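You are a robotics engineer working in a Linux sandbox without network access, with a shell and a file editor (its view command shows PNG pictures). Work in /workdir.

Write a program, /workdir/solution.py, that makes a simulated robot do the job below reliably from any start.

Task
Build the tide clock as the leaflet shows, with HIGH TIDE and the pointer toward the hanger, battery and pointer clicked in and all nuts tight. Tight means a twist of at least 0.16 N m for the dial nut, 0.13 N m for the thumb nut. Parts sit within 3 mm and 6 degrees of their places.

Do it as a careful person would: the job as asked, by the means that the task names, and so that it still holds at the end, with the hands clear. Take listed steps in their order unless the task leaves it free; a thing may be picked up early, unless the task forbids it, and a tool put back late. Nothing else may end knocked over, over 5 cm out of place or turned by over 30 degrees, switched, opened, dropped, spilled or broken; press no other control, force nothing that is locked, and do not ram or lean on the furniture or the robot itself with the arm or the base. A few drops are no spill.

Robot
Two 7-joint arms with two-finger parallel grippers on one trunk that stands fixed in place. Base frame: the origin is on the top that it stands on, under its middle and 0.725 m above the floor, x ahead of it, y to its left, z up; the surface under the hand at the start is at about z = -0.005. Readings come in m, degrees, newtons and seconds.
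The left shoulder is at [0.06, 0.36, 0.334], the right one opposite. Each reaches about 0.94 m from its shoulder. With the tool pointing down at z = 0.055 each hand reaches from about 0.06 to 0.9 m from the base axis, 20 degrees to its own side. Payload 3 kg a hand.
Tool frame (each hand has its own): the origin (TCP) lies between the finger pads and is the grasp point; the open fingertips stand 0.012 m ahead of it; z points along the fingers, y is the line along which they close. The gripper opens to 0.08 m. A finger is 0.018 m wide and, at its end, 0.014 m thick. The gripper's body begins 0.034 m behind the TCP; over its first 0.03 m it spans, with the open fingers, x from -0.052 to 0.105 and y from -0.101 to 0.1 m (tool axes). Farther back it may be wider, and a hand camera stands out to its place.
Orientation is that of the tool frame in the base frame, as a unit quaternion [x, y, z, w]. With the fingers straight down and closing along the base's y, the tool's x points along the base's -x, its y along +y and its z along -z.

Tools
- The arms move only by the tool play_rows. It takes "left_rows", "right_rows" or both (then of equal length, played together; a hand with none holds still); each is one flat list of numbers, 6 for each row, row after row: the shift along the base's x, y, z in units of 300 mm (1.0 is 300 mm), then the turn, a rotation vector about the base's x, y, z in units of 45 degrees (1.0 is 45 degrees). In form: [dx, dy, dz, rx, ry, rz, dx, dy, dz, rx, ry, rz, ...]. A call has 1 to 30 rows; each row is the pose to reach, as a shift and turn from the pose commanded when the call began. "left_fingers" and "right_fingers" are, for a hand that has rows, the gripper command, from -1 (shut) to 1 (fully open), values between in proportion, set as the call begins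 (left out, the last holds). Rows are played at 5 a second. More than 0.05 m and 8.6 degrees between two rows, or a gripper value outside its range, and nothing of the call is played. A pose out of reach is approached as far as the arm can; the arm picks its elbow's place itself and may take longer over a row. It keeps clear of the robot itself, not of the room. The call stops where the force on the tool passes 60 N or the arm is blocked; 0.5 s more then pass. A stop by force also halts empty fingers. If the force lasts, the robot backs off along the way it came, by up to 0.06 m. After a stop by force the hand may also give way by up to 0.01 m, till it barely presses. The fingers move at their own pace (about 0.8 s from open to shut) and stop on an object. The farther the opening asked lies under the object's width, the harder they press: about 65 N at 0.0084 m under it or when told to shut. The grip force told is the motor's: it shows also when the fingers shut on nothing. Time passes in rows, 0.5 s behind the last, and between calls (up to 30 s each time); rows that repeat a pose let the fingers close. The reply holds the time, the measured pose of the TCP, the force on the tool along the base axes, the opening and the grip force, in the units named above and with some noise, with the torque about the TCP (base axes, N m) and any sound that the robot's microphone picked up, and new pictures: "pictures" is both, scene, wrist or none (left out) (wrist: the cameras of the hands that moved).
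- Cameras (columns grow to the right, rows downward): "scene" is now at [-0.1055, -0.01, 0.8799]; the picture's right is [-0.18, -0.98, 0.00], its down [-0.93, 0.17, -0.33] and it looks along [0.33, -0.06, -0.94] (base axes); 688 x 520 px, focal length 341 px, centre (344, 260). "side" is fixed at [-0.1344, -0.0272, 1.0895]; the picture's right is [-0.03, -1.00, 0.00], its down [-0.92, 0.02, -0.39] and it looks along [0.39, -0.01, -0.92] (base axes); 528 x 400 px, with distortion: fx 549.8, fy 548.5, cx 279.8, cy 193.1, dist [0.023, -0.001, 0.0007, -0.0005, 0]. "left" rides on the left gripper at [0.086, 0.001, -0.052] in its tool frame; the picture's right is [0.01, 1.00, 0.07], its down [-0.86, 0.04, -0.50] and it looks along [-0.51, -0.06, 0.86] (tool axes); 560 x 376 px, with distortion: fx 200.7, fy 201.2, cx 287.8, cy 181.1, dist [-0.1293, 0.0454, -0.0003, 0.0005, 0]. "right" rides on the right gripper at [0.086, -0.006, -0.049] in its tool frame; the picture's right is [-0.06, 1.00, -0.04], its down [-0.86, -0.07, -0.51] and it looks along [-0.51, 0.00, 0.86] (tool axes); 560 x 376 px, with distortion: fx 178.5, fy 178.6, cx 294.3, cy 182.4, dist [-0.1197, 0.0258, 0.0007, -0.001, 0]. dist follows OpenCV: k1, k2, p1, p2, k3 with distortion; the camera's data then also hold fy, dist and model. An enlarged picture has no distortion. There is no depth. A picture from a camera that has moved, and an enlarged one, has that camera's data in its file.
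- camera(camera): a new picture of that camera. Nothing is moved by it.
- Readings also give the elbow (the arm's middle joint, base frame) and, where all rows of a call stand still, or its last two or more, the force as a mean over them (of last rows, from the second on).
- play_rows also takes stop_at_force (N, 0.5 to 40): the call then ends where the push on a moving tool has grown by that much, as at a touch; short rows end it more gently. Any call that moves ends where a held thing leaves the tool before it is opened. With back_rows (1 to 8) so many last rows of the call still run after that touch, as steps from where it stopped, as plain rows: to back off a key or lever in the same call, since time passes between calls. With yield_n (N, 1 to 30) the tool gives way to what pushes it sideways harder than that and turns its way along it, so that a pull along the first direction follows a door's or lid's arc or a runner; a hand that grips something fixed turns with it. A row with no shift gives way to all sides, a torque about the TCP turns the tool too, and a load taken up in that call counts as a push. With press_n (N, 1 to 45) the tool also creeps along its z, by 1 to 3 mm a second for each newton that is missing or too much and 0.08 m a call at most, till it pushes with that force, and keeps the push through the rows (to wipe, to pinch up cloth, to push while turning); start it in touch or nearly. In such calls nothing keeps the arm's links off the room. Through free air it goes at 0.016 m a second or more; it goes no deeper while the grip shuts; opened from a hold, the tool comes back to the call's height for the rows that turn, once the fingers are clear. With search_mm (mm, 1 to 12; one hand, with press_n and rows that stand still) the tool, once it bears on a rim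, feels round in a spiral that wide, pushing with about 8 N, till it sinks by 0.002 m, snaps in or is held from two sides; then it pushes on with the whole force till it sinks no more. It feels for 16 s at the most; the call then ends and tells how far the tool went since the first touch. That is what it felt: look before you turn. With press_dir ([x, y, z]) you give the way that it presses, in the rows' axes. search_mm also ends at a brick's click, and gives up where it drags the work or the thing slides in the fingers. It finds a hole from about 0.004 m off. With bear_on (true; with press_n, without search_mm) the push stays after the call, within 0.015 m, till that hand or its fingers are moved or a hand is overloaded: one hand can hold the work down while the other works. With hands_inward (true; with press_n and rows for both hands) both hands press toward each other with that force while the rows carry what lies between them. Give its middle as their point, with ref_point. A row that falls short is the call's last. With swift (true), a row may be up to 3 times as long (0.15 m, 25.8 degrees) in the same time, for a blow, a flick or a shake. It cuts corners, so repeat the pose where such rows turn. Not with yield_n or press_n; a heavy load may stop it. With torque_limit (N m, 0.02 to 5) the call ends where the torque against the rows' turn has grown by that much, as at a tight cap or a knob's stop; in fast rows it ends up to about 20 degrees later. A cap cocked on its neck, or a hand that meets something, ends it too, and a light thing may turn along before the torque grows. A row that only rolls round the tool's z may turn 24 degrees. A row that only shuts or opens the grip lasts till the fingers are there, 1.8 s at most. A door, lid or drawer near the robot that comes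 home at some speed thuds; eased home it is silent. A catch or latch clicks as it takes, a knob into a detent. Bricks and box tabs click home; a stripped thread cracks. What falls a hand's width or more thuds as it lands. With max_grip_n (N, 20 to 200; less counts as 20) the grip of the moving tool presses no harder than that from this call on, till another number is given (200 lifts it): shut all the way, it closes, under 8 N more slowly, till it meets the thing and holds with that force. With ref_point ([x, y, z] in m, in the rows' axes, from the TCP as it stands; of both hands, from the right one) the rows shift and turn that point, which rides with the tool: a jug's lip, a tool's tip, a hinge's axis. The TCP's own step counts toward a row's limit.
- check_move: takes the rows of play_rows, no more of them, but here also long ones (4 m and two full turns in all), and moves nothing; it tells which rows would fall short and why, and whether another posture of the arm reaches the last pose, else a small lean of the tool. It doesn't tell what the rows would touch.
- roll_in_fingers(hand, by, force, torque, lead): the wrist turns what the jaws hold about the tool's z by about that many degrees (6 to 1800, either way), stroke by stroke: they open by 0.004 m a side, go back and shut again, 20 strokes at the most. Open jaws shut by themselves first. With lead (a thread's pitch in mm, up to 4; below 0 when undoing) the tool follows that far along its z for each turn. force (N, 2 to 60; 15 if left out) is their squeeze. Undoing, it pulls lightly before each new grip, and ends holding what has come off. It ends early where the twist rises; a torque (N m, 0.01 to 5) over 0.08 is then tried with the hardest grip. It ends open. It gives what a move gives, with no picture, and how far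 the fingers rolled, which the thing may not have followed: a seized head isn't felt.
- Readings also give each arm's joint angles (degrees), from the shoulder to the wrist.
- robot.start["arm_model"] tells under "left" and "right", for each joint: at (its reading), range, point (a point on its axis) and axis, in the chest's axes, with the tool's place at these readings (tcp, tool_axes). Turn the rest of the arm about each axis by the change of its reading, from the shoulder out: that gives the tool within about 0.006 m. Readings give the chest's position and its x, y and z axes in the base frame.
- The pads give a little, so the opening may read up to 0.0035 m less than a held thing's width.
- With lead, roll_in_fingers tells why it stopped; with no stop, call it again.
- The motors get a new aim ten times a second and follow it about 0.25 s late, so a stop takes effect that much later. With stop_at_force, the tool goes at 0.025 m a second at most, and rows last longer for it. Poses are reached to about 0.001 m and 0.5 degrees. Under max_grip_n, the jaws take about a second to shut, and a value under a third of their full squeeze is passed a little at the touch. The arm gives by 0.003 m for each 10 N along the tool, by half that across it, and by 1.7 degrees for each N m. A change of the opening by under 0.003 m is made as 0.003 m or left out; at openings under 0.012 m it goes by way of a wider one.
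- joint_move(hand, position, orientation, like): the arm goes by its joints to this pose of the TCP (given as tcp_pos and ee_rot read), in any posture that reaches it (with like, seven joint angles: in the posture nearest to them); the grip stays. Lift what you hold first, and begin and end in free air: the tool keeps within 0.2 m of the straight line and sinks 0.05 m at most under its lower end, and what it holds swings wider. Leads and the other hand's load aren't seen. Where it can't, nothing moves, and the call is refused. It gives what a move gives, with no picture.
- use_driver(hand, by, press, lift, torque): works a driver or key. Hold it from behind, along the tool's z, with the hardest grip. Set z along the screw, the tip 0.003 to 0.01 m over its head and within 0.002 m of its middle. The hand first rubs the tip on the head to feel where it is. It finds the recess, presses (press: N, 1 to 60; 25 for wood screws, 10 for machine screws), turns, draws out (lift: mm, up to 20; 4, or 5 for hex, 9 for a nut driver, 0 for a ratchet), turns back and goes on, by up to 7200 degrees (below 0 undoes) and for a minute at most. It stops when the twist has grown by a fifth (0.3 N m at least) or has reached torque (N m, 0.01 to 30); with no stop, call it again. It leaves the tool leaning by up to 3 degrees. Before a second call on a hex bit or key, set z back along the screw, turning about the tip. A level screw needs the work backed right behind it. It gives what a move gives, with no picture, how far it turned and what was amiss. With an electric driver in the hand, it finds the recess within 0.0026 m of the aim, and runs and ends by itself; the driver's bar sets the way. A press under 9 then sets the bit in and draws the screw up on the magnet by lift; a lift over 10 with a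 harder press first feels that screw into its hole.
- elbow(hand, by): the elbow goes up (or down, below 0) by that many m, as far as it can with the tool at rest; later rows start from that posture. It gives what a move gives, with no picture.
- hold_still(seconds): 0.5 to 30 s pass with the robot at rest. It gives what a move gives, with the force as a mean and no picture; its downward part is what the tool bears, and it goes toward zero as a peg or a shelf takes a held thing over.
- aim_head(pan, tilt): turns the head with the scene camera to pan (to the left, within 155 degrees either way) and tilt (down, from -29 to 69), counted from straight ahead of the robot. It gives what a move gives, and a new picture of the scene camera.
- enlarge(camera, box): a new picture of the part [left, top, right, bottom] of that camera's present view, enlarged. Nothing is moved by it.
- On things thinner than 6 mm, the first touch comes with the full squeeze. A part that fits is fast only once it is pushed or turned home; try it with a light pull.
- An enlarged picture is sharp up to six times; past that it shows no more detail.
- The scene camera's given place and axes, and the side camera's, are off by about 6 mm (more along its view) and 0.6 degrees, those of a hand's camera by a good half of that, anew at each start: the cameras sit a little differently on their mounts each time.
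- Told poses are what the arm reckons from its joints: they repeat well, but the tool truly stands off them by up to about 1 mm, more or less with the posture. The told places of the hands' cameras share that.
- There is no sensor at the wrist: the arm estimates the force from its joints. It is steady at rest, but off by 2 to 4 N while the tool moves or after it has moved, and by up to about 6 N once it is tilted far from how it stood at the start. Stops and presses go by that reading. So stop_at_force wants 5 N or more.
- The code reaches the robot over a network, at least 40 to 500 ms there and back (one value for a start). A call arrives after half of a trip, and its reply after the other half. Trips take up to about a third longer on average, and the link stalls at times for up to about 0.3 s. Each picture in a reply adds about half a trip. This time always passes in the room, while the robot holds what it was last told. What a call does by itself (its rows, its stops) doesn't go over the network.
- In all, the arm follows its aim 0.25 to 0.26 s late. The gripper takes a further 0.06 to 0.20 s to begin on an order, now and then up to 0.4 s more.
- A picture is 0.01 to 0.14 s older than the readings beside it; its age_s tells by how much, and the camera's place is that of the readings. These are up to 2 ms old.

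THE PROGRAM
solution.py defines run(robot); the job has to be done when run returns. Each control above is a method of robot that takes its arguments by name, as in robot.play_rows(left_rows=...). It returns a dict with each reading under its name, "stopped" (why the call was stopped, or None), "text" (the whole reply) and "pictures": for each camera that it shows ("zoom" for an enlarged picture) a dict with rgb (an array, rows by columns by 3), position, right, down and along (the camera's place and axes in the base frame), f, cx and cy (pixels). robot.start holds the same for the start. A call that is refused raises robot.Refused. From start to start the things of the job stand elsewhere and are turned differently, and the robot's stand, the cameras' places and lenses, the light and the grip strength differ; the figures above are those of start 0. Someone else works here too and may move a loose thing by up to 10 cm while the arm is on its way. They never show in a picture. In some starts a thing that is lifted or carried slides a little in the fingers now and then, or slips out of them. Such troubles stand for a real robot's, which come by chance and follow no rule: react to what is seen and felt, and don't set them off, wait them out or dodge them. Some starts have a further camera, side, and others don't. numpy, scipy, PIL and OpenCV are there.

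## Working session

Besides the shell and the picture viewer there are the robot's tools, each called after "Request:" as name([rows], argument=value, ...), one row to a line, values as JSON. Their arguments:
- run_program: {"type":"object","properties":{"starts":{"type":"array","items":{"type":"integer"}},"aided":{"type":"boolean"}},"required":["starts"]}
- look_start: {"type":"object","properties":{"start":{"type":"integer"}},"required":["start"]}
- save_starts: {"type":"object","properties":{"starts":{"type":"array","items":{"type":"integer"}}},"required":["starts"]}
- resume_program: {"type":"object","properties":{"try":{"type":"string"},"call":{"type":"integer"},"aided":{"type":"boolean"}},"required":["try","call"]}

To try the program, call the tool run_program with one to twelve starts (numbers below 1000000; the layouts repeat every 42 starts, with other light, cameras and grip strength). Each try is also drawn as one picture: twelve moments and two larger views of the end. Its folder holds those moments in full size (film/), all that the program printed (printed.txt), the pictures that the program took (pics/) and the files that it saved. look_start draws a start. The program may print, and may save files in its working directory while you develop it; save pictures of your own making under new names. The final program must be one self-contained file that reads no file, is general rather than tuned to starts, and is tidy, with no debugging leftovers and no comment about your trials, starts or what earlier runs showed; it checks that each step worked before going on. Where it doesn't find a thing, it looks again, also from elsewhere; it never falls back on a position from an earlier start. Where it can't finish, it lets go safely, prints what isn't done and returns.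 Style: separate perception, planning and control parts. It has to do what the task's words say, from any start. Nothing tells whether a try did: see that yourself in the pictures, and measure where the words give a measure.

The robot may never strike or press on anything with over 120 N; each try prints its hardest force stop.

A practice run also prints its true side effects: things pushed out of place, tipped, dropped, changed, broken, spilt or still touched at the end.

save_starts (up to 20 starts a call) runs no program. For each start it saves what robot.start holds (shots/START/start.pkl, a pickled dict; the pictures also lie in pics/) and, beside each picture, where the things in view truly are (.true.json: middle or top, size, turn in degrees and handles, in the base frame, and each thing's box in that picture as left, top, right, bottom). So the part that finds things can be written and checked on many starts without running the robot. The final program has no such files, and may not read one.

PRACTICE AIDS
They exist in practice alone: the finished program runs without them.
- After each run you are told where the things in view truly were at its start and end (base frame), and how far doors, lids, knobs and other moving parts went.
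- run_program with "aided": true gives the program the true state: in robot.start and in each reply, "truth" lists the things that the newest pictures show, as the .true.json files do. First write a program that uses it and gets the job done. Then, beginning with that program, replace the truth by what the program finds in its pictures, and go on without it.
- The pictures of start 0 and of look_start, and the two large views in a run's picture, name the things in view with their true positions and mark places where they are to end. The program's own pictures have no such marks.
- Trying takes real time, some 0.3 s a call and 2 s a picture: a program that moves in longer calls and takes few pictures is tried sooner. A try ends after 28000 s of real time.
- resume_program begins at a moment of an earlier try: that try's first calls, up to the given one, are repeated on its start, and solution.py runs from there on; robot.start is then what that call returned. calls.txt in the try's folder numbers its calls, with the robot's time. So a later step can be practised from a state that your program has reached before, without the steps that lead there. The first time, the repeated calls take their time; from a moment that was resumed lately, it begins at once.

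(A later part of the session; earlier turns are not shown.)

```bash
cd /workdir && cat src/g_room.py src/h_plan.py
```

```text
# ======================================================================================
# Planning: room to move
# ======================================================================================

UPPER_ARM, FOREARM, WRIST_OFFSET, HAND_LENGTH = 0.327, 0.393, 0.088, 0.207
MIDDLE_TWIST = {"left": 135.0, "right": 225.0}
TWIST_RANGE = 156.0
FINGERTIP = 0.012
ROW_SHIFT, ROW_TURN = 0.044, 7.5


def skin(shape, spacing):
    """Points in metres all over the boxes of a shape."""
    points = []
    for low, high in shape.boxes:
        grid = lattice(*(np.linspace(a, b, math.ceil((b - a) / spacing) + 1) for a, b in zip(low, high)))
        points.append(grid[((grid == low) | (grid == high)).any(axis=1)])
    return np.vstack(points) * MM


PALM_SKIN = skin(PALM, 16)


@lru_cache(maxsize=None)
def finger_skin(opening):
    return skin(draw_fingers(opening), 7)


def lean_and_yaw(R):
    """Splits a tool orientation into its lean from straight down (a rotation vector) and its yaw."""
    lean = unit(np.cross(-UP, R[:, 2])) * math.degrees(math.acos(np.clip(-R[2, 2], -1, 1)))
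    return lean, bearing(turn(-lean) @ R[:, 0])


class Posture:
    """Roughly how an arm stands, elbow up, with its tool at a pose."""

    def __init__(self, hand, pose):
        self.shoulder = SHOULDERS[hand]
        self.pose = pose
        flange = pose.apply((0, 0, -HAND_LENGTH))
        self.swing = bearing(flange - self.shoulder)
        self.lean, yaw = lean_and_yaw(pose.R)
        self.twist = wrap(yaw - self.swing - MIDDLE_TWIST[hand])
        self.yaw = self.swing + MIDDLE_TWIST[hand] + self.twist
        self.wrist = flange - WRIST_OFFSET * unit(np.cross(pose.R[:, 2], heading(self.swing + 90)))
        self.stretch = np.linalg.norm(self.wrist - self.shoulder)

    @property
    def possible(self):
        return 0.176 < self.stretch < 0.716 and abs(self.twist) < TWIST_RANGE

    @property
    def strain(self):
        """0 for an easy posture, about 1 for each joint that nears its limit."""
        return (max(0.0, 0.25 - self.stretch) / 0.04 + max(0.0, self.stretch - 0.62) / 0.08
                + max(0.0, abs(self.twist) - 125) / 30)

    def links(self):
        """Centres and radii of balls that cover the arm behind the gripper."""
        way = unit(self.wrist - self.shoulder)
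        along = np.clip((UPPER_ARM ** 2 - FOREARM ** 2 + self.stretch ** 2) / (2 * self.stretch), -UPPER_ARM, UPPER_ARM)
        elbow = (self.shoulder + way * along
                 + np.cross(way, heading(self.swing + 90)) * math.sqrt(UPPER_ARM ** 2 - along ** 2))
        centres = [*self.pose.apply(lattice(0, 0, (-0.13, -0.19, -0.25))), self.wrist, (self.wrist + elbow) / 2, elbow]
        return np.array(centres), vec(0.07, 0.055, 0.055, 0.1, 0.09, 0.1)

    def polar(self):
        offset = self.pose.p - self.shoulder
        return vec(math.hypot(*offset[:2]), bearing(offset), self.pose.p[2], self.yaw, *self.lean[:2])


def from_polar(hand, polar):
    radius, swing, z, yaw, *lean = polar
    return Pose(SHOULDERS[hand] + radius * heading(swing), turn((*lean, 0)) @ pointing_down(yaw)).at_height(z)


def straight(start, end, shift=ROW_SHIFT):
    """Rows from one pose to another in a straight line."""
    count = math.ceil(max(np.linalg.norm(end.p - start.p) / shift,
                          np.linalg.norm(turn_between(start.R, end.R)) / ROW_TURN, 0.5))
    return [start.toward(end, (k + 1) / count) for k in range(count)]


def sweep(hand, corners):
    """Rows along a line of polar coordinates about the arm's own foot, which keeps the wrist in its range."""
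    rows = []
    for a, b in zip(corners, corners[1:]):
        step = b - a
        length = math.hypot(step[0], max(a[0], b[0]) * math.radians(step[1]), step[2])
        count = math.ceil(max(length / ROW_SHIFT, (abs(step[3]) + 1.5 * np.linalg.norm(step[4:])) / ROW_TURN))
        rows += [from_polar(hand, a + step * (k + 1) / count) for k in range(count)]
    return rows


@dataclass
class Bulk:
    """What moves with a hand: its fingers at an opening, and a held body, placed in the tool frame."""
    opening: float
    load: Body = None

    @cached_property
    def fingers(self):
        return finger_skin(round(self.opening / MM))

    @cached_property
    def points(self):
        return np.vstack([self.fingers, self.load.edges]) if self.load else self.fingers


class Room:
    """What is known to stand where."""

    def __init__(self, table):
        self.table = table
        self.walls = Body(draw_walls(table.depth / MM, table.width / MM), table.pose)
        self.size = 1.0
        self.leaflet = None
        self.clock = None
        self.loose = []
        self.fitted = {}

    @property
    def level(self):
        return self.table.pose.p[2]

    @property
    def things(self):
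        return [*filter(None, [self.clock]), *self.loose]

    @property
    def fixtures(self):
        return [TRUNK, *filter(None, [self.leaflet])]

    def height(self, drawn):
        """The height in the room of a height in the case's drawing."""
        return self.level + drawn * self.size * MM

    def correct(self, offset, size):
        """Shifts and scales all that is known, once a hand has measured the case more exactly."""
        self.size = size
        self.table.pose = self.table.pose.shifted(offset)
        self.walls, self.leaflet = (body.at(body.pose.shifted(offset)) for body in (self.walls, self.leaflet))
        for thing in self.things:
            thing.body = Body(thing.body.shape, thing.body.pose.shifted(offset), size)

    def seated(self, seat):
        """The body of a part where it sits, or where it is to sit."""
        play = self.fitted[SEATS[0]][0] * (1, 1, 0) if seat.on_shaft else 0
        place, yaw = self.fitted.get(seat, (vec(*seat.place) + play, 0))
        clock = self.clock.body
        return Body(seat.kind.shape, Pose.upright(clock.to_room(place), clock.pose.yaw + yaw), self.size)

    def gap(self, seat):
        """How far a part in the clock still stands above its seat."""
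        return (self.fitted[seat][0][2] - seat.place[2]) * self.size * MM

    def clock_without(self, left_out=None):
        """The case with the parts in it as one body."""
        shape = Shape().join(CASE.shape)
        shape.paints = CASE.shape.paints
        for seat, (place, yaw) in self.fitted.items():
            if seat is not left_out:
                shape.join(seat.kind.shape, place, yaw)
        return Body(shape, self.clock.body.pose, self.size)

    def build_in(self, seat, body):
        """Notes that a part sits in the clock as this body, or with None that it does not."""
        self.fitted.pop(seat, None)
        if body:
            yaw = wrap(body.pose.yaw - self.clock.body.pose.yaw, seat.kind.symmetry) if seat.kind.symmetry else 0.0
            self.fitted[seat] = (self.clock.body.to_drawing(body.pose.p), yaw)
        self.clock.body = self.clock_without()
        self.clock.kind = replace(CASE, shape=self.clock.body.shape)

    def clearance(self, hand, poses, bulk, handled=None):
        """The least gap between the arm and the room at any of some tool poses; the fingers may touch one thing."""
        tips = np.vstack([pose.apply(bulk.points) for pose in poses])
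        palm = np.vstack([pose.apply(PALM_SKIN) for pose in poses])
        whole = np.vstack([tips, palm])
        centres, radii = map(np.concatenate, zip(*(Posture(hand, pose).links() for pose in poses)))
        gaps = [palm[:, 2].min() - self.level - 0.004, POST.distance(whole).min() - 0.002,
                (POST.distance(centres, 0.15) - radii).min() + 0.02]
        for side, body in COLUMNS.items():
            gaps.append(body.distance(whole).min() / 2)
            if side != hand:
                gaps.append((body.distance(centres, 0.15) - radii).min() / 2 + 0.003)
        for body in filter(None, (self.walls, self.leaflet)):
            gaps += [body.distance(whole).min() - 0.014, (body.distance(centres, 0.15) - radii).min()]
        gaps += [thing.body.distance(palm if thing is handled else whole).min() for thing in self.things]
        return min(gaps)

    def travel_height(self, pose, bulk):
        """The TCP height at which the hand and its load pass over everything that lies on the table."""
        hanging = pose.p[2] - pose.apply(np.vstack([bulk.points, PALM_SKIN]))[:, 2].min()
        return self.height(CASE.shape.height) + 0.014 + hanging

    def routes(self, hand, start, end, bulk):
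        """Ways from one pose to another that keep clear of the room, the shorter ones first."""
        a, b = Posture(hand, start).polar(), Posture(hand, end).polar()
        lowest = max(self.travel_height(start, bulk), self.travel_height(end, bulk))
        ends = [pose.at_height(max(pose.p[2], lowest)) for pose in (start, end)]
        needed = min(0.012, self.clearance(hand, ends, bulk)) - 0.002
        for extra in (0.0, 0.07, 0.15, 0.25):
            up, down = a.copy(), b.copy()
            up[2], down[2] = max(a[2], lowest + extra), max(b[2], lowest + extra)
            front = Posture(hand, Pose(vec(0.3, SHOULDERS[hand][1] / 6, 0), start.R)).polar()
            detours = [[], [np.r_[up[:2], down[2:]]], [np.r_[down[:2], up[2:]]],
                       [np.r_[down[0], up[1], down[2:]]], [np.r_[up[0], down[1], up[2:]]],
                       [np.r_[front[:2], up[2:]], np.r_[front[:2], down[2:]]]]
            for detour in detours:
                rows = sweep(hand, [a, up, *detour, down, b]) or [end]
                if self.clearance(hand, [*ends, *(row for row in rows if row.p[2] > lowest - 1e-5)], bulk) >= needed:
                    yield rows

    def parking_places(self, hand):
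        """Poses high over an arm's own side of the table, the ones furthest out of the way first."""
        inward = -np.sign(SHOULDERS[hand][1])
        places = [from_polar(hand, (radius, swing, 0.53, swing + 180, 0, 0))
                  for swing in inward * np.arange(0, 70, 10) for radius in (0.34, 0.40, 0.46)]
        return sorted(places, key=lambda place: -min(self.clearance(hand, [place], Bulk(0.08)), 0.02))


# ======================================================================================
# Planning: looks, grips and strokes
# ======================================================================================

FETCH_PITCHES = (0, 20, 35, 48, -20, -30)
SLACK_TO_TAKE, SLACK_TO_LEAVE = 9 * MM, 4 * MM


def tool_pose(body, grip):
    """The tool's pose for a grip; a pitched hand holds with the lower corners of its pads."""
    R = body.pose.R @ pointing_down(grip.yaw, grip.pitch)
    pad = vec(-5.5 * np.sign(grip.pitch), 0, 9) * MM
    above_tips = (3 * abs(R[2, 2]) + 3.5 * abs(R[2, 0])) * MM
    return Pose(body.to_room(grip.spot) + UP * above_tips - R @ pad, R)


def column(room, pose, bulk):
    """Poses from one near the table straight up to the height of travel."""
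    top = max(room.travel_height(pose, bulk) - pose.p[2], 0.0)
    return [pose.raised(height) for height in (0, min(top, 0.012), min(top, 0.03), top)]


def effort(room, hand, poses, bulk, handled=None, roomy=0.006):
    """How awkward some tool poses are for an arm: 0 if easy and roomy, endless if they cannot be had."""
    postures = [Posture(hand, pose) for pose in poses]
    if not all(posture.possible for posture in postures):
        return math.inf
    gap = room.clearance(hand, poses, bulk, handled)
    return max(posture.strain for posture in postures) + 2 * max(0.0, 1 - gap / roomy) if gap > 0 else math.inf


@dataclass
class Move:
    """A thing is to be taken with a grip and set down as the body goal, in the clock or else on the table."""
    hand: str
    grip: Grip
    goal: Body
    into_clock: bool
    cost: float

    @property
    def key(self):
        return self.hand, self.grip.spot[:2], self.grip.yaw, self.grip.pitch, self.into_clock

    @property
    def width(self):
        return self.grip.width * self.goal.size * MM


def raised_over_rest(room, thing, grips):
    """Grips with the fingertips above the rails if the thing lies in the rest, and else at their usual height."""
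    if REST_FLOOR not in thing.kind.heights:
        return grips
    in_rest = thing.body.pose.p[2] > room.height(REST_FLOOR / 2)
    tips = REST_TOP - REST_FLOOR + 0.7 if in_rest else thing.kind.grips[0].spot[2]
    return [replace(grip, spot=(*grip.spot[:2], tips)) for grip in grips]


def grip_effort(room, hand, body, grip, slack, handled, roomy):
    bulk = Bulk(grip.width * body.size * MM + slack)
    return effort(room, hand, column(room, tool_pose(body, grip), bulk), bulk, handled, roomy)


def moves_into_clock(room, thing, seat, body=None):
    """Ways to put a thing straight into its seat, from where it lies or from where body lies."""
    goal = room.seated(seat)
    goal = goal.at(goal.pose.at_height(room.height(seat.landing)))
    period = thing.kind.symmetry or 15
    goals = [goal.nudged(vec(0, 0, 0, 0, 0, angle, 0)) for angle in range(0, 360, period)]
    grips = raised_over_rest(room, thing, thing.kind.grips) if body is None else thing.kind.grips
    body, known, moves = body or thing.body, {}, []
    for hand, grip in itertools.product(HANDS, grips):
        taking = grip.cost + grip_effort(room, hand, body, grip, SLACK_TO_TAKE, thing, 0.008)
        if taking == math.inf:
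            continue
        options, twist = [], Posture(hand, tool_pose(body, grip)).twist
        for target in goals:
            pose = tool_pose(target, grip)
            key = (hand, *pose.p.round(3), round(pose.yaw))
            if key not in known:
                known[key] = grip_effort(room, hand, target, grip, SLACK_TO_LEAVE, thing, 0.004), Posture(hand, pose).twist
            leaving, end_twist = known[key]
            options.append(Move(hand, grip, target, True, taking + leaving + abs(end_twist - twist) / 900))
        moves.append(min(options, key=lambda move: move.cost))
    return [move for move in moves if move.cost < math.inf]


def free_places(room, hand, thing):
    """Places on the table with room for a thing and the fingers round it, the best for an arm first."""
    places = room.table.places(0.02)
    places = places[room.table.covers(places, thing.body.radius + 0.03) & (places[:, 0] > 0.14)]
    bodies = room.fixtures + [other.body for other in room.things if other is not thing]
    gaps = np.min([body.distance(places + UP * 0.002, 0.3) for body in bodies], axis=0) - thing.body.radius
    stretch = {side: np.abs(np.linalg.norm((places - SHOULDERS[side])[:, :2], axis=1) - 0.5) for side in HANDS}
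    merit = np.minimum(gaps, 0.05) - np.maximum(stretch[hand] - 0.14, 0) - 0.05 * sum(stretch.values())
    merit[gaps < 0.008] = -np.inf
    while merit.max() > -np.inf:
        best = places[merit.argmax()]
        merit[np.linalg.norm(places - best, axis=1) < 0.06] = -np.inf
        yield best


def resting_places(room, hand, thing, grip):
    """Bodies as which a thing held with a grip can be set on the table, the best first."""
    for place in itertools.islice(free_places(room, hand, thing), 6):
        easy = bearing(place - SHOULDERS[hand]) + 180 - grip.yaw
        for angle in (0, 40, -40, 80, -80, 120, -120, 180):
            body = thing.body.at(Pose.upright(place, easy + angle))
            if grip_effort(room, hand, body, grip, SLACK_TO_TAKE, thing, 0.012) < 1.0:
                yield body


def moves_to_table(room, thing, seat):
    """Ways to fetch a thing out of an awkward place to one from which it can be put into its seat."""
    grips = raised_over_rest(room, thing, thing.kind.spare_grips or thing.kind.grips)
    holds = []
    for hand, grip, pitch in itertools.product(HANDS, grips, FETCH_PITCHES):
        grip = replace(grip, pitch=pitch)
        cost = abs(pitch) / 40 + grip_effort(room, hand, thing.body, grip, SLACK_TO_TAKE, thing, 0.008)
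        if cost < math.inf:
            holds.append((cost, hand, grip))
    for cost, hand, grip in sorted(holds, key=lambda hold: hold[0]):
        for body in itertools.islice(resting_places(room, hand, thing, grip), 12):
            if moves_into_clock(room, thing, seat, body):
                yield Move(hand, grip, body, False, cost)
                break


def viewpoints(room, hand, camera, body, like, bulk, distance, slant):
    """Tool poses from which a hand's camera sees a whole body, best at a slant from above and turned like a given one."""
    centre = (body.edges.min(axis=0) + body.edges.max(axis=0)) / 2
    radius = np.linalg.norm(body.edges - centre, axis=1).max() + 0.012
    distance = distance or max(0.14, 1.8 * radius)
    spare = max(0.0, camera.half_angle - math.degrees(math.atan2(radius, distance)))
    wanted, options = Posture(hand, like), []
    for angle, pitch, further in itertools.product(range(-180, 180, 30), (0, 20, 35, 48, -20), (1.0, 1.4)):
        R = pointing_down(wanted.yaw + angle, pitch)
        for aside in {float(np.clip(30 - pitch - slant, -spare, spare)), 0.0}:
            sight = R @ turn((0, aside, 0)) @ camera.mount.R[:, 2]
            eye = centre - sight * distance * further
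            pose = Pose(eye - R @ camera.mount.p, R)
            posture = Posture(hand, pose)
            cost = (abs(math.degrees(math.acos(-sight[2])) - slant) / 40 + abs(posture.twist - wanted.twist) / 120
                    + 2 * (further - 1) + np.linalg.norm(posture.lean - wanted.lean) / 25 + posture.strain)
            line = np.linspace(centre + UP * 0.01, eye, 16)
            if posture.possible and all(fixture.distance(line).min() > 0 for fixture in room.fixtures):
                options.append((cost, pose))
    for _, pose in sorted(options, key=lambda option: option[0]):
        if pose.p[2] > room.level + 0.04 and room.clearance(hand, column(room, pose, bulk), bulk) > 0.012:
            yield pose


def poses_to_press(room, hand, point, yaws):
    """Tool poses that put the shut fingertips on a point of the clock, the best first."""
    poses = [Pose(point + UP * FINGERTIP, pointing_down(yaw)) for yaw in yaws]
    costs = [effort(room, hand, column(room, pose, Bulk(0)), Bulk(0), room.clock) + k / 50 for k, pose in enumerate(poses)]
    return [poses[k] for k in np.argsort(costs) if costs[k] < math.inf]


def stroke_range(room, hand, point, opening):
    """The widest run of tool yaws, as its lowest and highest, through which a hand can roll about a point."""
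    middle = bearing(point - SHOULDERS[hand]) + MIDDLE_TWIST[hand]
    yaws = middle + np.arange(-150, 151, 7.5)

    def clear(yaw):
        pose = Pose(point, pointing_down(yaw))
        return Posture(hand, pose).possible and room.clearance(hand, [pose], Bulk(opening), room.clock) > 0.002

    runs = [list(run) for free, run in itertools.groupby(yaws, clear) if free]
    run = max(runs, key=len, default=[middle])
    return run[0], run[-1]
```

```bash
cd /workdir && cat src/k_arm.py src/m_look.py
```

```text
# ======================================================================================
# Control: arms and cameras
# ======================================================================================

GIVE = 0.3 * MM  # how far an arm yields along its tool for each newton
TOUCH_FORCE, GUARD_FORCE = 6.0, 10.0
ROLL_STEP = 23.5


class Setback(Exception):
    """A step did not work out and may be tried again."""


class Camera:
    """A camera on a carrier. error is how it truly sits on its mount, tone how the table looks to it."""

    def __init__(self, robot, name, picture, carrier):
        self.robot, self.name = robot, name
        self.mount = carrier.inverse() @ camera_pose(picture)
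        self.frame = vec(*picture["rgb"].shape[1::-1])
        self.focal, self.centre = picture["f"], vec(picture["cx"], picture["cy"])
        self.bend = picture.get("dist", (0, 0))[:2]
        self.half_angle = math.degrees(math.atan2(min(self.centre[1], self.frame[1] - self.centre[1]), self.focal))
        self.error = np.zeros(6)
        self.tone = None

    def box(self, carrier, points, margin):
        """The part of the picture that holds some points and a margin round them."""
        local = (carrier @ self.mount).local(points)
        depth = np.maximum(local[:, 2:], 0.03)
        flat = local[:, :2] / depth
        square = np.minimum((flat ** 2).sum(axis=1, keepdims=True), 2.5)
        pixels = flat * (1 + self.bend[0] * square + self.bend[1] * square ** 2) * self.focal + self.centre
        low = np.clip((pixels - margin * self.focal / depth).min(axis=0), 0, self.frame)
        high = np.clip((pixels + margin * self.focal / depth).max(axis=0), 0, self.frame)
        sides = self.frame * max(*((high - low) / self.frame), 1 / 6)
        corner = np.clip((low + high - sides) / 2, 0, self.frame - sides)
        return *corner, *(corner + sides)

    def look(self, carrier, points=None, margin=0.0):
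        box = (0, 0, *self.frame) if points is None else self.box(carrier, points, margin)
        reply = self.robot.enlarge(camera=self.name, box=[int(value) for value in box])
        return View(reply["pictures"]["zoom"], self.error)


def encode(start, poses):
    """Poses as the robot's rows, counted from a commanded pose; turns run on past half a circle."""
    rows, last = [], np.zeros(3)
    for pose in poses:
        rotvec = turn_between(start.R, pose.R)
        other = rotvec - 360 * unit(rotvec)
        last = other if np.linalg.norm(other - last) < np.linalg.norm(rotvec - last) else rotvec
        rows += [*((pose.p - start.p) / 0.3), *(last / 45)]
    return [float(value) for value in rows]


class Arm:
    """One arm with its gripper and camera. aim is the pose last commanded, pose the one last measured.

    load is the thing in the fingers, with its body placed in the tool frame.
    """

    def __init__(self, robot, hand, room):
        self.robot, self.hand, self.room = robot, hand, room
        self.heard_click = False
        self.read(robot.start)
        self.aim = self.pose
        self.camera = Camera(robot, hand, robot.start["pictures"][hand], self.pose)
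        self.load = None
        self.parked = False
        self.calibrated = False

    def read(self, reply):
        self.pose = Pose(vec(*reply[self.hand + "_tcp_pos"]), Rotation.from_quat(reply[self.hand + "_ee_rot"]).as_matrix())
        self.elbow = vec(*reply[self.hand + "_elbow"])
        self.twist = reply[self.hand + "_ft_torque"][2]
        self.opening = reply[self.hand + "_grip_width"]
        self.heard_click |= any(line.startswith("heard") and ("snap" in line or "click" in line)
                                for line in reply["text"].splitlines())

    @property
    def bulk(self):
        return Bulk(self.opening, self.load and self.load.body)

    @property
    def fingers(self):
        return Body(draw_fingers(round(self.opening / MM)), self.pose)

    @property
    def carried(self):
        return self.load.body.at(self.pose @ self.load.body.pose)

    @property
    def screens(self):
        return [self.fingers, self.carried] if self.load else [self.fingers]

    def look(self, points=None, margin=0.0):
        return self.camera.look(self.pose, points, margin)

    def reaches(self, poses):
        """Whether the robot says that it can follow these rows from where it stands."""
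        lowest = int(np.argmin([pose.p[2] for pose in poses]))
        picks = sorted({lowest, *np.linspace(len(poses) - 1, 0, 29).round().astype(int)})
        try:
            reply = self.robot.check_move(**{self.hand + "_rows": encode(self.aim, [poses[k] for k in picks])})
        except self.robot.Refused:
            return False
        return "fall short" not in reply["text"]

    def play(self, poses, opening=None, **options):
        """Plays one call of rows and tells why it stopped early, if it did."""
        options[self.hand + "_rows"] = encode(self.aim, poses)
        if opening is not None:
            options[self.hand + "_fingers"] = float(np.clip(opening / 0.04 - 1, -1, 1))
        reply = self.robot.play_rows(**options)
        self.read(reply)
        self.parked = False
        stopped = reply["stopped"]
        if stopped and "row's line" in stopped:
            way = unit(poses[-1].p - self.aim.p)
            self.aim = Pose(self.aim.p + way * (way @ (self.pose.p - self.aim.p)), poses[-1].R)
        elif stopped or "out of reach" in reply["text"]:
            self.aim = self.pose
        else:
            self.aim = poses[-1]
        return stopped

    def set_fingers(self, opening):
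        self.play([self.aim], opening)

    def raise_elbow(self):
        """Brings back an elbow that has drifted aside, and tells how far it then is from the walls."""
        posture = Posture(self.hand, self.aim)
        aside = abs((self.elbow - posture.shoulder) @ heading(posture.swing + 90))
        if aside > (0.04 if self.room.walls.distance(self.elbow[None], 1.0)[0] < 0.3 else 0.12):
            self.read(self.robot.elbow(hand=self.hand, by=0.3))
        return self.room.walls.distance(self.elbow[None], 1.0)[0]

    def follow(self, poses, opening=None, **options):
        """Moves through free air."""
        stopped = self.play(poses, opening, **options)
        if stopped or np.linalg.norm(self.pose.p - poses[-1].p) > 0.006:
            raise Setback(f"the {self.hand} hand did not get through: {stopped or 'out of reach'}")

    def go(self, goal, opening=None):
        """Moves in a straight line; unless that is upward, slowly and ready to stop at a touch."""
        guard = {} if goal.p[2] > self.aim.p[2] + 0.002 else {"stop_at_force": GUARD_FORCE}
        self.follow(straight(self.aim, goal, 0.025), opening, **guard)

    def way(self, goal, bulk, then=()):
        """Rows that lead to a pose clear of the room, if the robot can follow them and some more."""
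        routes = itertools.islice(self.room.routes(self.hand, self.aim, goal, bulk), 6)
        return next((rows for rows in routes if self.reaches([*rows, *then])), None)

    def travel(self, goal, opening=None):
        """Goes to a pose by a clear way, in short legs while the elbow is near a wall; tells if there was a way."""
        slack, bulk = self.raise_elbow(), replace(self.bulk, opening=max(self.opening, opening or 0))
        rows = self.way(goal, bulk)
        if not rows:
            return False
        above = goal.at_height(self.room.travel_height(goal, bulk))
        descends = goal.p[2] < above.p[2] - 0.004
        if descends:
            rows = [row for row in rows if flat_distance(row.p, goal.p) > 1e-5 or row.p[2] > above.p[2] - 1e-5] + [above]
        while rows:
            count = int(np.clip((slack - 0.12) / 0.015, 5, 24))
            self.follow(rows[:count], opening)
            rows = rows[count:]
            slack = self.raise_elbow() if rows else slack
        if descends:
            self.go(goal)
        return True

    def rise(self, extra=0.0):
        height = self.room.travel_height(self.aim, self.bulk) + extra
        if height > self.aim.p[2]:
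            self.go(self.aim.at_height(height))

    def park(self):
        """Takes the arm out of the way of the other one and of the head's view, with its elbow straight up."""
        if self.parked:
            return
        if not any(self.travel(place) for place in self.room.parking_places(self.hand)):
            raise Setback(f"the {self.hand} arm finds no way to its parking place")
        swing = Posture(self.hand, self.aim).swing * -np.sign(SHOULDERS[self.hand][1])
        self.read(self.robot.joint_move(hand=self.hand, position=self.aim.p.tolist(),
                                        orientation=Rotation.from_matrix(self.aim.R).as_quat().tolist(),
                                        like=[float(swing), -35, 0, 121, 0, 94, 0]))
        self.parked = True

    def bear_down(self, force):
        """Aims so far under the tool that the arm's give presses with a force; tells whether something bears it."""
        depth = force * GIVE
        self.play(straight(self.aim, self.aim.at_height(self.pose.p[2] - depth), 2 * MM))
        return self.pose.p[2] - self.aim.p[2] > 0.55 * depth

    def ease_off(self):
        self.play([self.aim.at_height(self.pose.p[2])])

    def feel_down(self, z, step=1.5 * MM):
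        """Lowers the tool gently toward a height, and tells whether it came to bear on something."""
        while self.aim.p[2] > z + 0.1 * MM:
            stopped = self.play(straight(self.aim, self.aim.at_height(z), step)[:30], stop_at_force=TOUCH_FORCE)
            if stopped and "force" not in stopped:
                raise Setback(f"the {self.hand} hand was stopped on its way down: {stopped}")
            if (stopped or self.pose.p[2] > self.aim.p[2] + 0.8 * MM) and self.bear_down(TOUCH_FORCE):
                return True
        return False

    def roll(self, angle, first=(), last=(), opening=None):
        """Rolls the upright tool, anticlockwise from above, between some steps given as shifts."""
        count = math.ceil(abs(angle) / ROLL_STEP)
        steps = ([np.r_[shift, 0, 0, 0] for shift in first] + [vec(0, 0, 0, 0, 0, angle / max(count, 1))] * count
                 + [np.r_[shift, 0, 0, 0] for shift in last])
        stopped = self.play(list(itertools.accumulate(steps, Pose.nudged, initial=self.aim))[1:], opening)
        if stopped:
            raise Setback(f"the {self.hand} hand was stopped while turning: {stopped}")


# ======================================================================================
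# Control: looking
# ======================================================================================

HEAD_TILES = list(itertools.product(((-0.1, 0.36), (0.26, 0.78)), ((-0.68, 0.08), (-0.08, 0.64))))
OUT_OF_THE_HEADS_SIGHT = [(0.19, -0.47), (0.33, -0.54), (0.11, 0.0), (0.19, 0.47), (0.33, 0.54)]
SEARCH_DISC = Shape().circle(100, 0, 16).tube(0, 100, 0, 1)


class Lookout:
    """Takes the pictures that keep the room's map true, and lets one arm at a time into the room."""

    def __init__(self, robot, room, arms):
        self.robot, self.room, self.arms = robot, room, arms
        self.head = None
        self.doubts = []

    def colours(self, camera, view, screens=()):
        room = self.room
        places = room.table.places(0.008)
        places = places[view.shows(view.project(places))]
        for body in room.fixtures + [thing.body for thing in room.things]:
            places = places[body.distance(places + UP * 0.002) > 0.012]
        if len(places) > 20:
            camera.tone = main_tone(tones(view.sample(view.project(places))), camera.tone)
        tone = main_tone(tones(view.smooth[::8, ::8]).reshape(-1, 3)) if camera.tone is None else camera.tone
        return Colours(view, tone, [*room.fixtures, *screens])

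    def missing(self, kind):
        wanted = 1 if kind is REST else sum(seat.kind is kind and seat not in self.room.fitted for seat in SEATS)
        return wanted - sum(thing.kind is kind for thing in self.room.loose)

    def gather(self, pictures):
        """Adds the missing loose things that some pictures show, the large ones first."""
        room, places = self.room, self.room.table.places(0.003)
        for kind in KINDS:
            if self.missing(kind) <= 0:
                continue
            seen = [thing for colours in pictures for thing in spot(kind, colours, places, room.size)]
            for thing, doubt in itertools.product(seen, self.doubts):
                if doubt.kind is kind and flat_distance(doubt.body.pose.p, thing.body.pose.p) < 0.02:
                    thing.score *= 0.85
            while self.missing(kind) > 0 and (best := surest(seen)):
                room.loose.append(best)
                seen = [thing for thing in seen if flat_distance(thing.body.pose.p, best.body.pose.p) > 0.015]
                for colours in pictures:
                    colours.hide(best.body)

    def find_clock(self, overview):
        """Finds the case, with whatever is in it, from the head; at first its size is open, too."""
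        room = self.room
        kind, sizes = (room.clock.kind, [room.size]) if room.clock else (CASE, [1.0, 0.9, 0.95, 1.05, 1.1])
        seen = []
        for place in overview.peaks(kind.shape, room.table.places(0.006), sizes[0], 3):
            colours = self.colours(self.head, self.head.look(ORIGIN, place[None], 0.15))
            seen += [(thing, colours.view) for size in sizes for thing in spot(kind, colours, patch(place, 0.021, 0.003), size, 1)]
            if surest((thing for thing, _ in seen), 0.75):
                break
        clock = surest(thing for thing, _ in seen)
        if not clock:
            raise Setback("the case is not to be seen")
        if not room.clock:
            clock.body = fit(clock.body, [dict(seen)[clock]], freedom(yaw=3, size=0.03), reach=(2, 1, 0.6)).body
        room.clock, room.size = clock, clock.body.size

    def survey(self):
        """Maps the table anew from the head, with both arms out of the way."""
        room = self.room
        for arm in self.arms.values():
            arm.park()
        if not self.head:
            self.head = Camera(self.robot, "scene", self.robot.aim_head(pan=0, tilt=69)["pictures"]["scene"], ORIGIN)
        overview = self.colours(self.head, self.head.look(ORIGIN))
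        if not room.leaflet:
            room.leaflet = find_leaflet(overview, room.table)
            overview.hide(room.leaflet)
        self.find_clock(overview)
        room.loose = []
        self.gather([self.colours(self.head, self.head.look(ORIGIN, lattice(xs, ys, room.level)), [room.clock.body])
                     for xs, ys in HEAD_TILES])

    def search_table(self, kind):
        """Looks over the table with the hands' cameras until a missing thing turns up."""
        room = self.room
        places = np.vstack([[(x, y, room.level) for x, y in OUT_OF_THE_HEADS_SIGHT],
                            *(lattice((0.05, 0.22, 0.39, 0.56), y, room.level) for y in np.arange(-0.54, 0.55, 0.18))])
        for place in places[room.table.covers(places, -0.04)]:
            if any(fixture.distance(place[None] + UP * 0.01)[0] < 0 for fixture in room.fixtures):
                continue
            arm = self.use("left" if place[1] > 0.01 else "right")
            disc = Body(SEARCH_DISC, Pose(place))
            if self.hover_over(arm, disc, arm.aim):
                screens = arm.screens + [thing.body for thing in room.things]
                self.gather([self.colours(arm.camera, arm.look(disc.edges, 0.02), screens)])
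            if any(thing.kind is kind for thing in room.loose):
                return

    def find(self, kind):
        if not any(thing.kind is kind for thing in self.room.loose):
            self.search_table(kind)
        thing = surest((thing for thing in self.room.loose if thing.kind is kind), 0)
        if not thing:
            raise Setback(f"the {kind.name} is nowhere to be seen")
        return thing

    def use(self, hand):
        """Gives the room to one arm."""
        arm = self.arms[hand]
        for other in self.arms.values():
            if other is not arm:
                other.park()
        if not arm.calibrated:
            self.calibrate(arm)
        return arm

    def hover_over(self, arm, body, like, opening=None, distance=None, slant=0):
        bulk = replace(arm.bulk, opening=opening or arm.opening)
        poses = viewpoints(self.room, arm.hand, arm.camera, body, like, bulk, distance, slant)
        return any(arm.travel(pose, opening) for pose in itertools.islice(poses, 10))

    def find_again(self, arm, thing, view, span):
        """Tells whether a view shows a thing within a span of its known place, and notes where."""
        room = self.room
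        colours = self.colours(arm.camera, view, arm.screens + [other.body for other in room.things if other is not thing])
        kind = thing.kind if arm.calibrated else replace(thing.kind, heights=(0, -7, 7, -14, 14))
        found = surest(spot(kind, colours, patch(thing.body.pose.at_height(room.level).p, span, 0.003), room.size, 2), 0.45)
        if found:
            thing.body, thing.score = found.body, found.score
        return bool(found)

    def study(self, arm, thing, like, opening=None, distance=None):
        """Looks down on a thing from close by, following it if it has been moved, and returns that view."""
        slant = 0
        for _ in range(4):
            if not self.hover_over(arm, thing.body, like, opening, distance, slant):
                raise Setback(f"the {arm.hand} hand cannot get a look at the {thing.kind.name}")
            view = arm.look(thing.body.edges, 0.022)
            if self.find_again(arm, thing, view, 0.021):
                return view
            if not self.find_again(arm, thing, arm.look(), 0.135):
                if slant:
                    break
                slant, distance = 30, 0.24
        self.doubts.append(thing)
        raise Setback(f"the {thing.kind.name} is not where it was seen")

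    def touch_rim(self, arm):
        """The height at which the shut fingers meet the case's rim, or the ring on it, and that height in the drawing."""
        room = self.room
        drawn = RIM_HEIGHT + sum(seat.kind.shape.height for seat in room.fitted if seat.kind is RING)
        for angle in sorted((90, 270, 45, 135, 225, 315), key=lambda a: abs(wrap(a + room.clock.body.pose.yaw, 180)), reverse=True):
            point = room.clock.body.to_room(74 * heading(angle) + UP * drawn)
            for pose in poses_to_press(room, arm.hand, point, room.clock.body.pose.yaw + angle + vec(0, 180)):
                if arm.travel(pose.raised(0.018), 0.0) and arm.feel_down(pose.p[2] - 0.018):
                    return arm.pose.p[2] - FINGERTIP, drawn
        raise Setback(f"the {arm.hand} hand did not meet the case's rim")

    def calibrate(self, arm):
        """Finds how a hand's camera truly sits, and the table's height and the parts' size, on the case."""
        room, clock = self.room, self.room.clock
        known, views, sightings = clock.body.pose.p, [], []
        middle = bearing(known - SHOULDERS[arm.hand]) + MIDDLE_TWIST[arm.hand]
        sense = np.sign(Posture(arm.hand, arm.aim).twist) or 1
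        for twist, distance in ((110, None), (20, 0.16), (-70, 0.24), (-130, 0.16)):
            views.append(self.study(arm, clock, Pose(known, pointing_down(middle + sense * twist)), 0.0, distance))
            sightings.append(clock.body)
            clock.body = clock.body.at(clock.body.pose.at_height(room.level))
        found = fit_camera(sightings, views, room.level, 0.004)
        if not found:
            raise Setback("the pictures of the case do not agree")
        clock.body = found.body
        touched, drawn = self.touch_rim(arm)
        arm.rise()
        found = fit_camera(sightings, [*views, arm.look(clock.body.edges, 0.006)], touched - drawn * found.body.size * MM, 0.0)
        if not found:
            raise Setback("the case does not stand where the hand felt it")
        offset = found.body.pose.p - known
        if any(other.calibrated for other in self.arms.values()) or np.linalg.norm(offset) > 0.025:
            offset = offset * (0, 0, 1)
        room.correct(offset, found.body.size)
        self.head.error = self.head.error + np.r_[offset @ self.head.mount.R, 0, 0, 0]
        clock.body, arm.camera.error, arm.calibrated = found.body, found.camera_error, True

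    def track_clock(self, arm, screens=()):
        """Tells whether the clock is still about where it was, and notes its exact place."""
        clock = self.room.clock
        view, screens = arm.look(clock.body.edges, 0.006), [*arm.screens, *screens]
        body = search(clock.body, view, 3 * MM, (0, -2, 2), screens, cells=4)
        found = fit(body, [view], freedom(z=1 * MM, yaw=2), screens)
        if found.score() < 0.45:
            return False
        clock.body = found.body
        return True

    def line_up(self, arm, seat):
        """Measures, in one picture, how the load sits in the fingers and where the shaft stands in the case."""
        room, carried = self.room, arm.carried
        view = arm.look(np.vstack([carried.edges, room.seated(seat).edges]), 0.008)
        turning = 3 * bool(seat.kind.symmetry)
        found = fit(carried, [view], freedom(xy=0.5 * MM, z=0.5 * MM, tilt=0.5, yaw=turning), [arm.fingers], reach=(0.8, 0.4, 0.25))
        slid = fit(search(carried, view, 6 * MM, screens=[arm.fingers]), [view],
                   freedom(xy=4 * MM, z=4 * MM, tilt=6, yaw=turning), [arm.fingers], reach=(2, 1.2, 0.8, 0.4, 0.25))
        found = slid if slid.score() > found.score() + 0.12 else found
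        arm.load.body = carried.at(arm.pose.inverse() @ found.body.pose)
        if seat.on_shaft:
            movement = fit(room.seated(SEATS[0]), [view], freedom(xy=0.4 * MM),
                           [room.clock_without(SEATS[0]), *arm.screens], reach=(0.6, 0.4, 0.25))
            room.build_in(SEATS[0], movement.body)
        return found.score() > 0.35

    def inspect(self, arm, seat, height):
        """The body of a part that sits in its seat at a height, as seen from above, or None if it is not there."""
        room = self.room
        wanted = room.seated(seat)
        if not self.track_clock(arm, [wanted]):
            self.study(arm, room.clock, arm.aim)
        wanted = room.seated(seat)
        wanted = wanted.at(wanted.pose.at_height(room.clock.body.to_room((0, 0, height))[2]))
        view, screens = arm.look(wanted.edges, 0.01), [room.clock_without(seat), arm.fingers]
        turns = (0, -3, 3, -6, 6, -9, 9) if seat.kind.symmetry else (0,)
        found = fit(search(wanted, view, 3 * MM, turns, screens, cells=6), [view], freedom(yaw=max(turns)), screens)
        askew = abs(wrap(found.body.pose.yaw - wanted.pose.yaw))
        in_place = found.score() > 0.4 and flat_distance(found.body.pose.p, wanted.pose.p) < 3.5 * MM and askew < 4.5
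        return found.body if in_place else None

    def watch_turning(self, arm, seat):
        """How far the clock has turned with the nut that the hand is on, in degrees clockwise."""
        room, clock = self.room, self.room.clock
        body, pivot = room.clock_without(seat), Pose(room.seated(seat).pose.p)
        view, screens = arm.look(body.edges, 0.004), [room.seated(seat), arm.fingers]

        def support(trial):
            trace = Trace(trial, view, screens)
            return trace.support(trace.pixels[None], max(1.5, 0.8 * MM * trace.density.mean()))[0]

        trials = [body.at(Pose.upright(pivot.p, angle) @ pivot.inverse() @ body.pose) for angle in np.arange(-30, 4, 1.0)]
        starts = {body, max(trials, key=support)}
        found = max((fit(start, [view], freedom(z=0.5 * MM, yaw=2), screens) for start in starts), key=Fit.score)
        if found.score() < 0.35:
            raise Setback("the clock has moved away under the hand")
        clock.body = clock.body.at(found.body.pose)
        return wrap(body.pose.yaw - found.body.pose.yaw)

    def gauge_nut(self, arm, seat, advance):
        """How far a nut that should have gone down by advance still stands above its seat."""
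        room = self.room
        nut = room.seated(seat)
        view = arm.look(nut.edges, 0.016)
        rest = fit(room.clock_without(seat), [view], freedom(xy=1 * MM), [nut, arm.fingers], reach=(0.8, 0.4, 0.25)).body
        room.clock.body = room.clock.body.at(rest.pose)
        nut = room.seated(seat)
        fits = [fit(nut.at(nut.pose.raised(-drop)), [view], freedom(xy=0.0, z=1 * MM), [rest, arm.fingers], reach=(0.5, 0.3, 0.2))
                for drop in advance + vec(0, -1, 1) * MM]
        room.build_in(seat, max(fits, key=Fit.score).body)
        return room.gap(seat)
```

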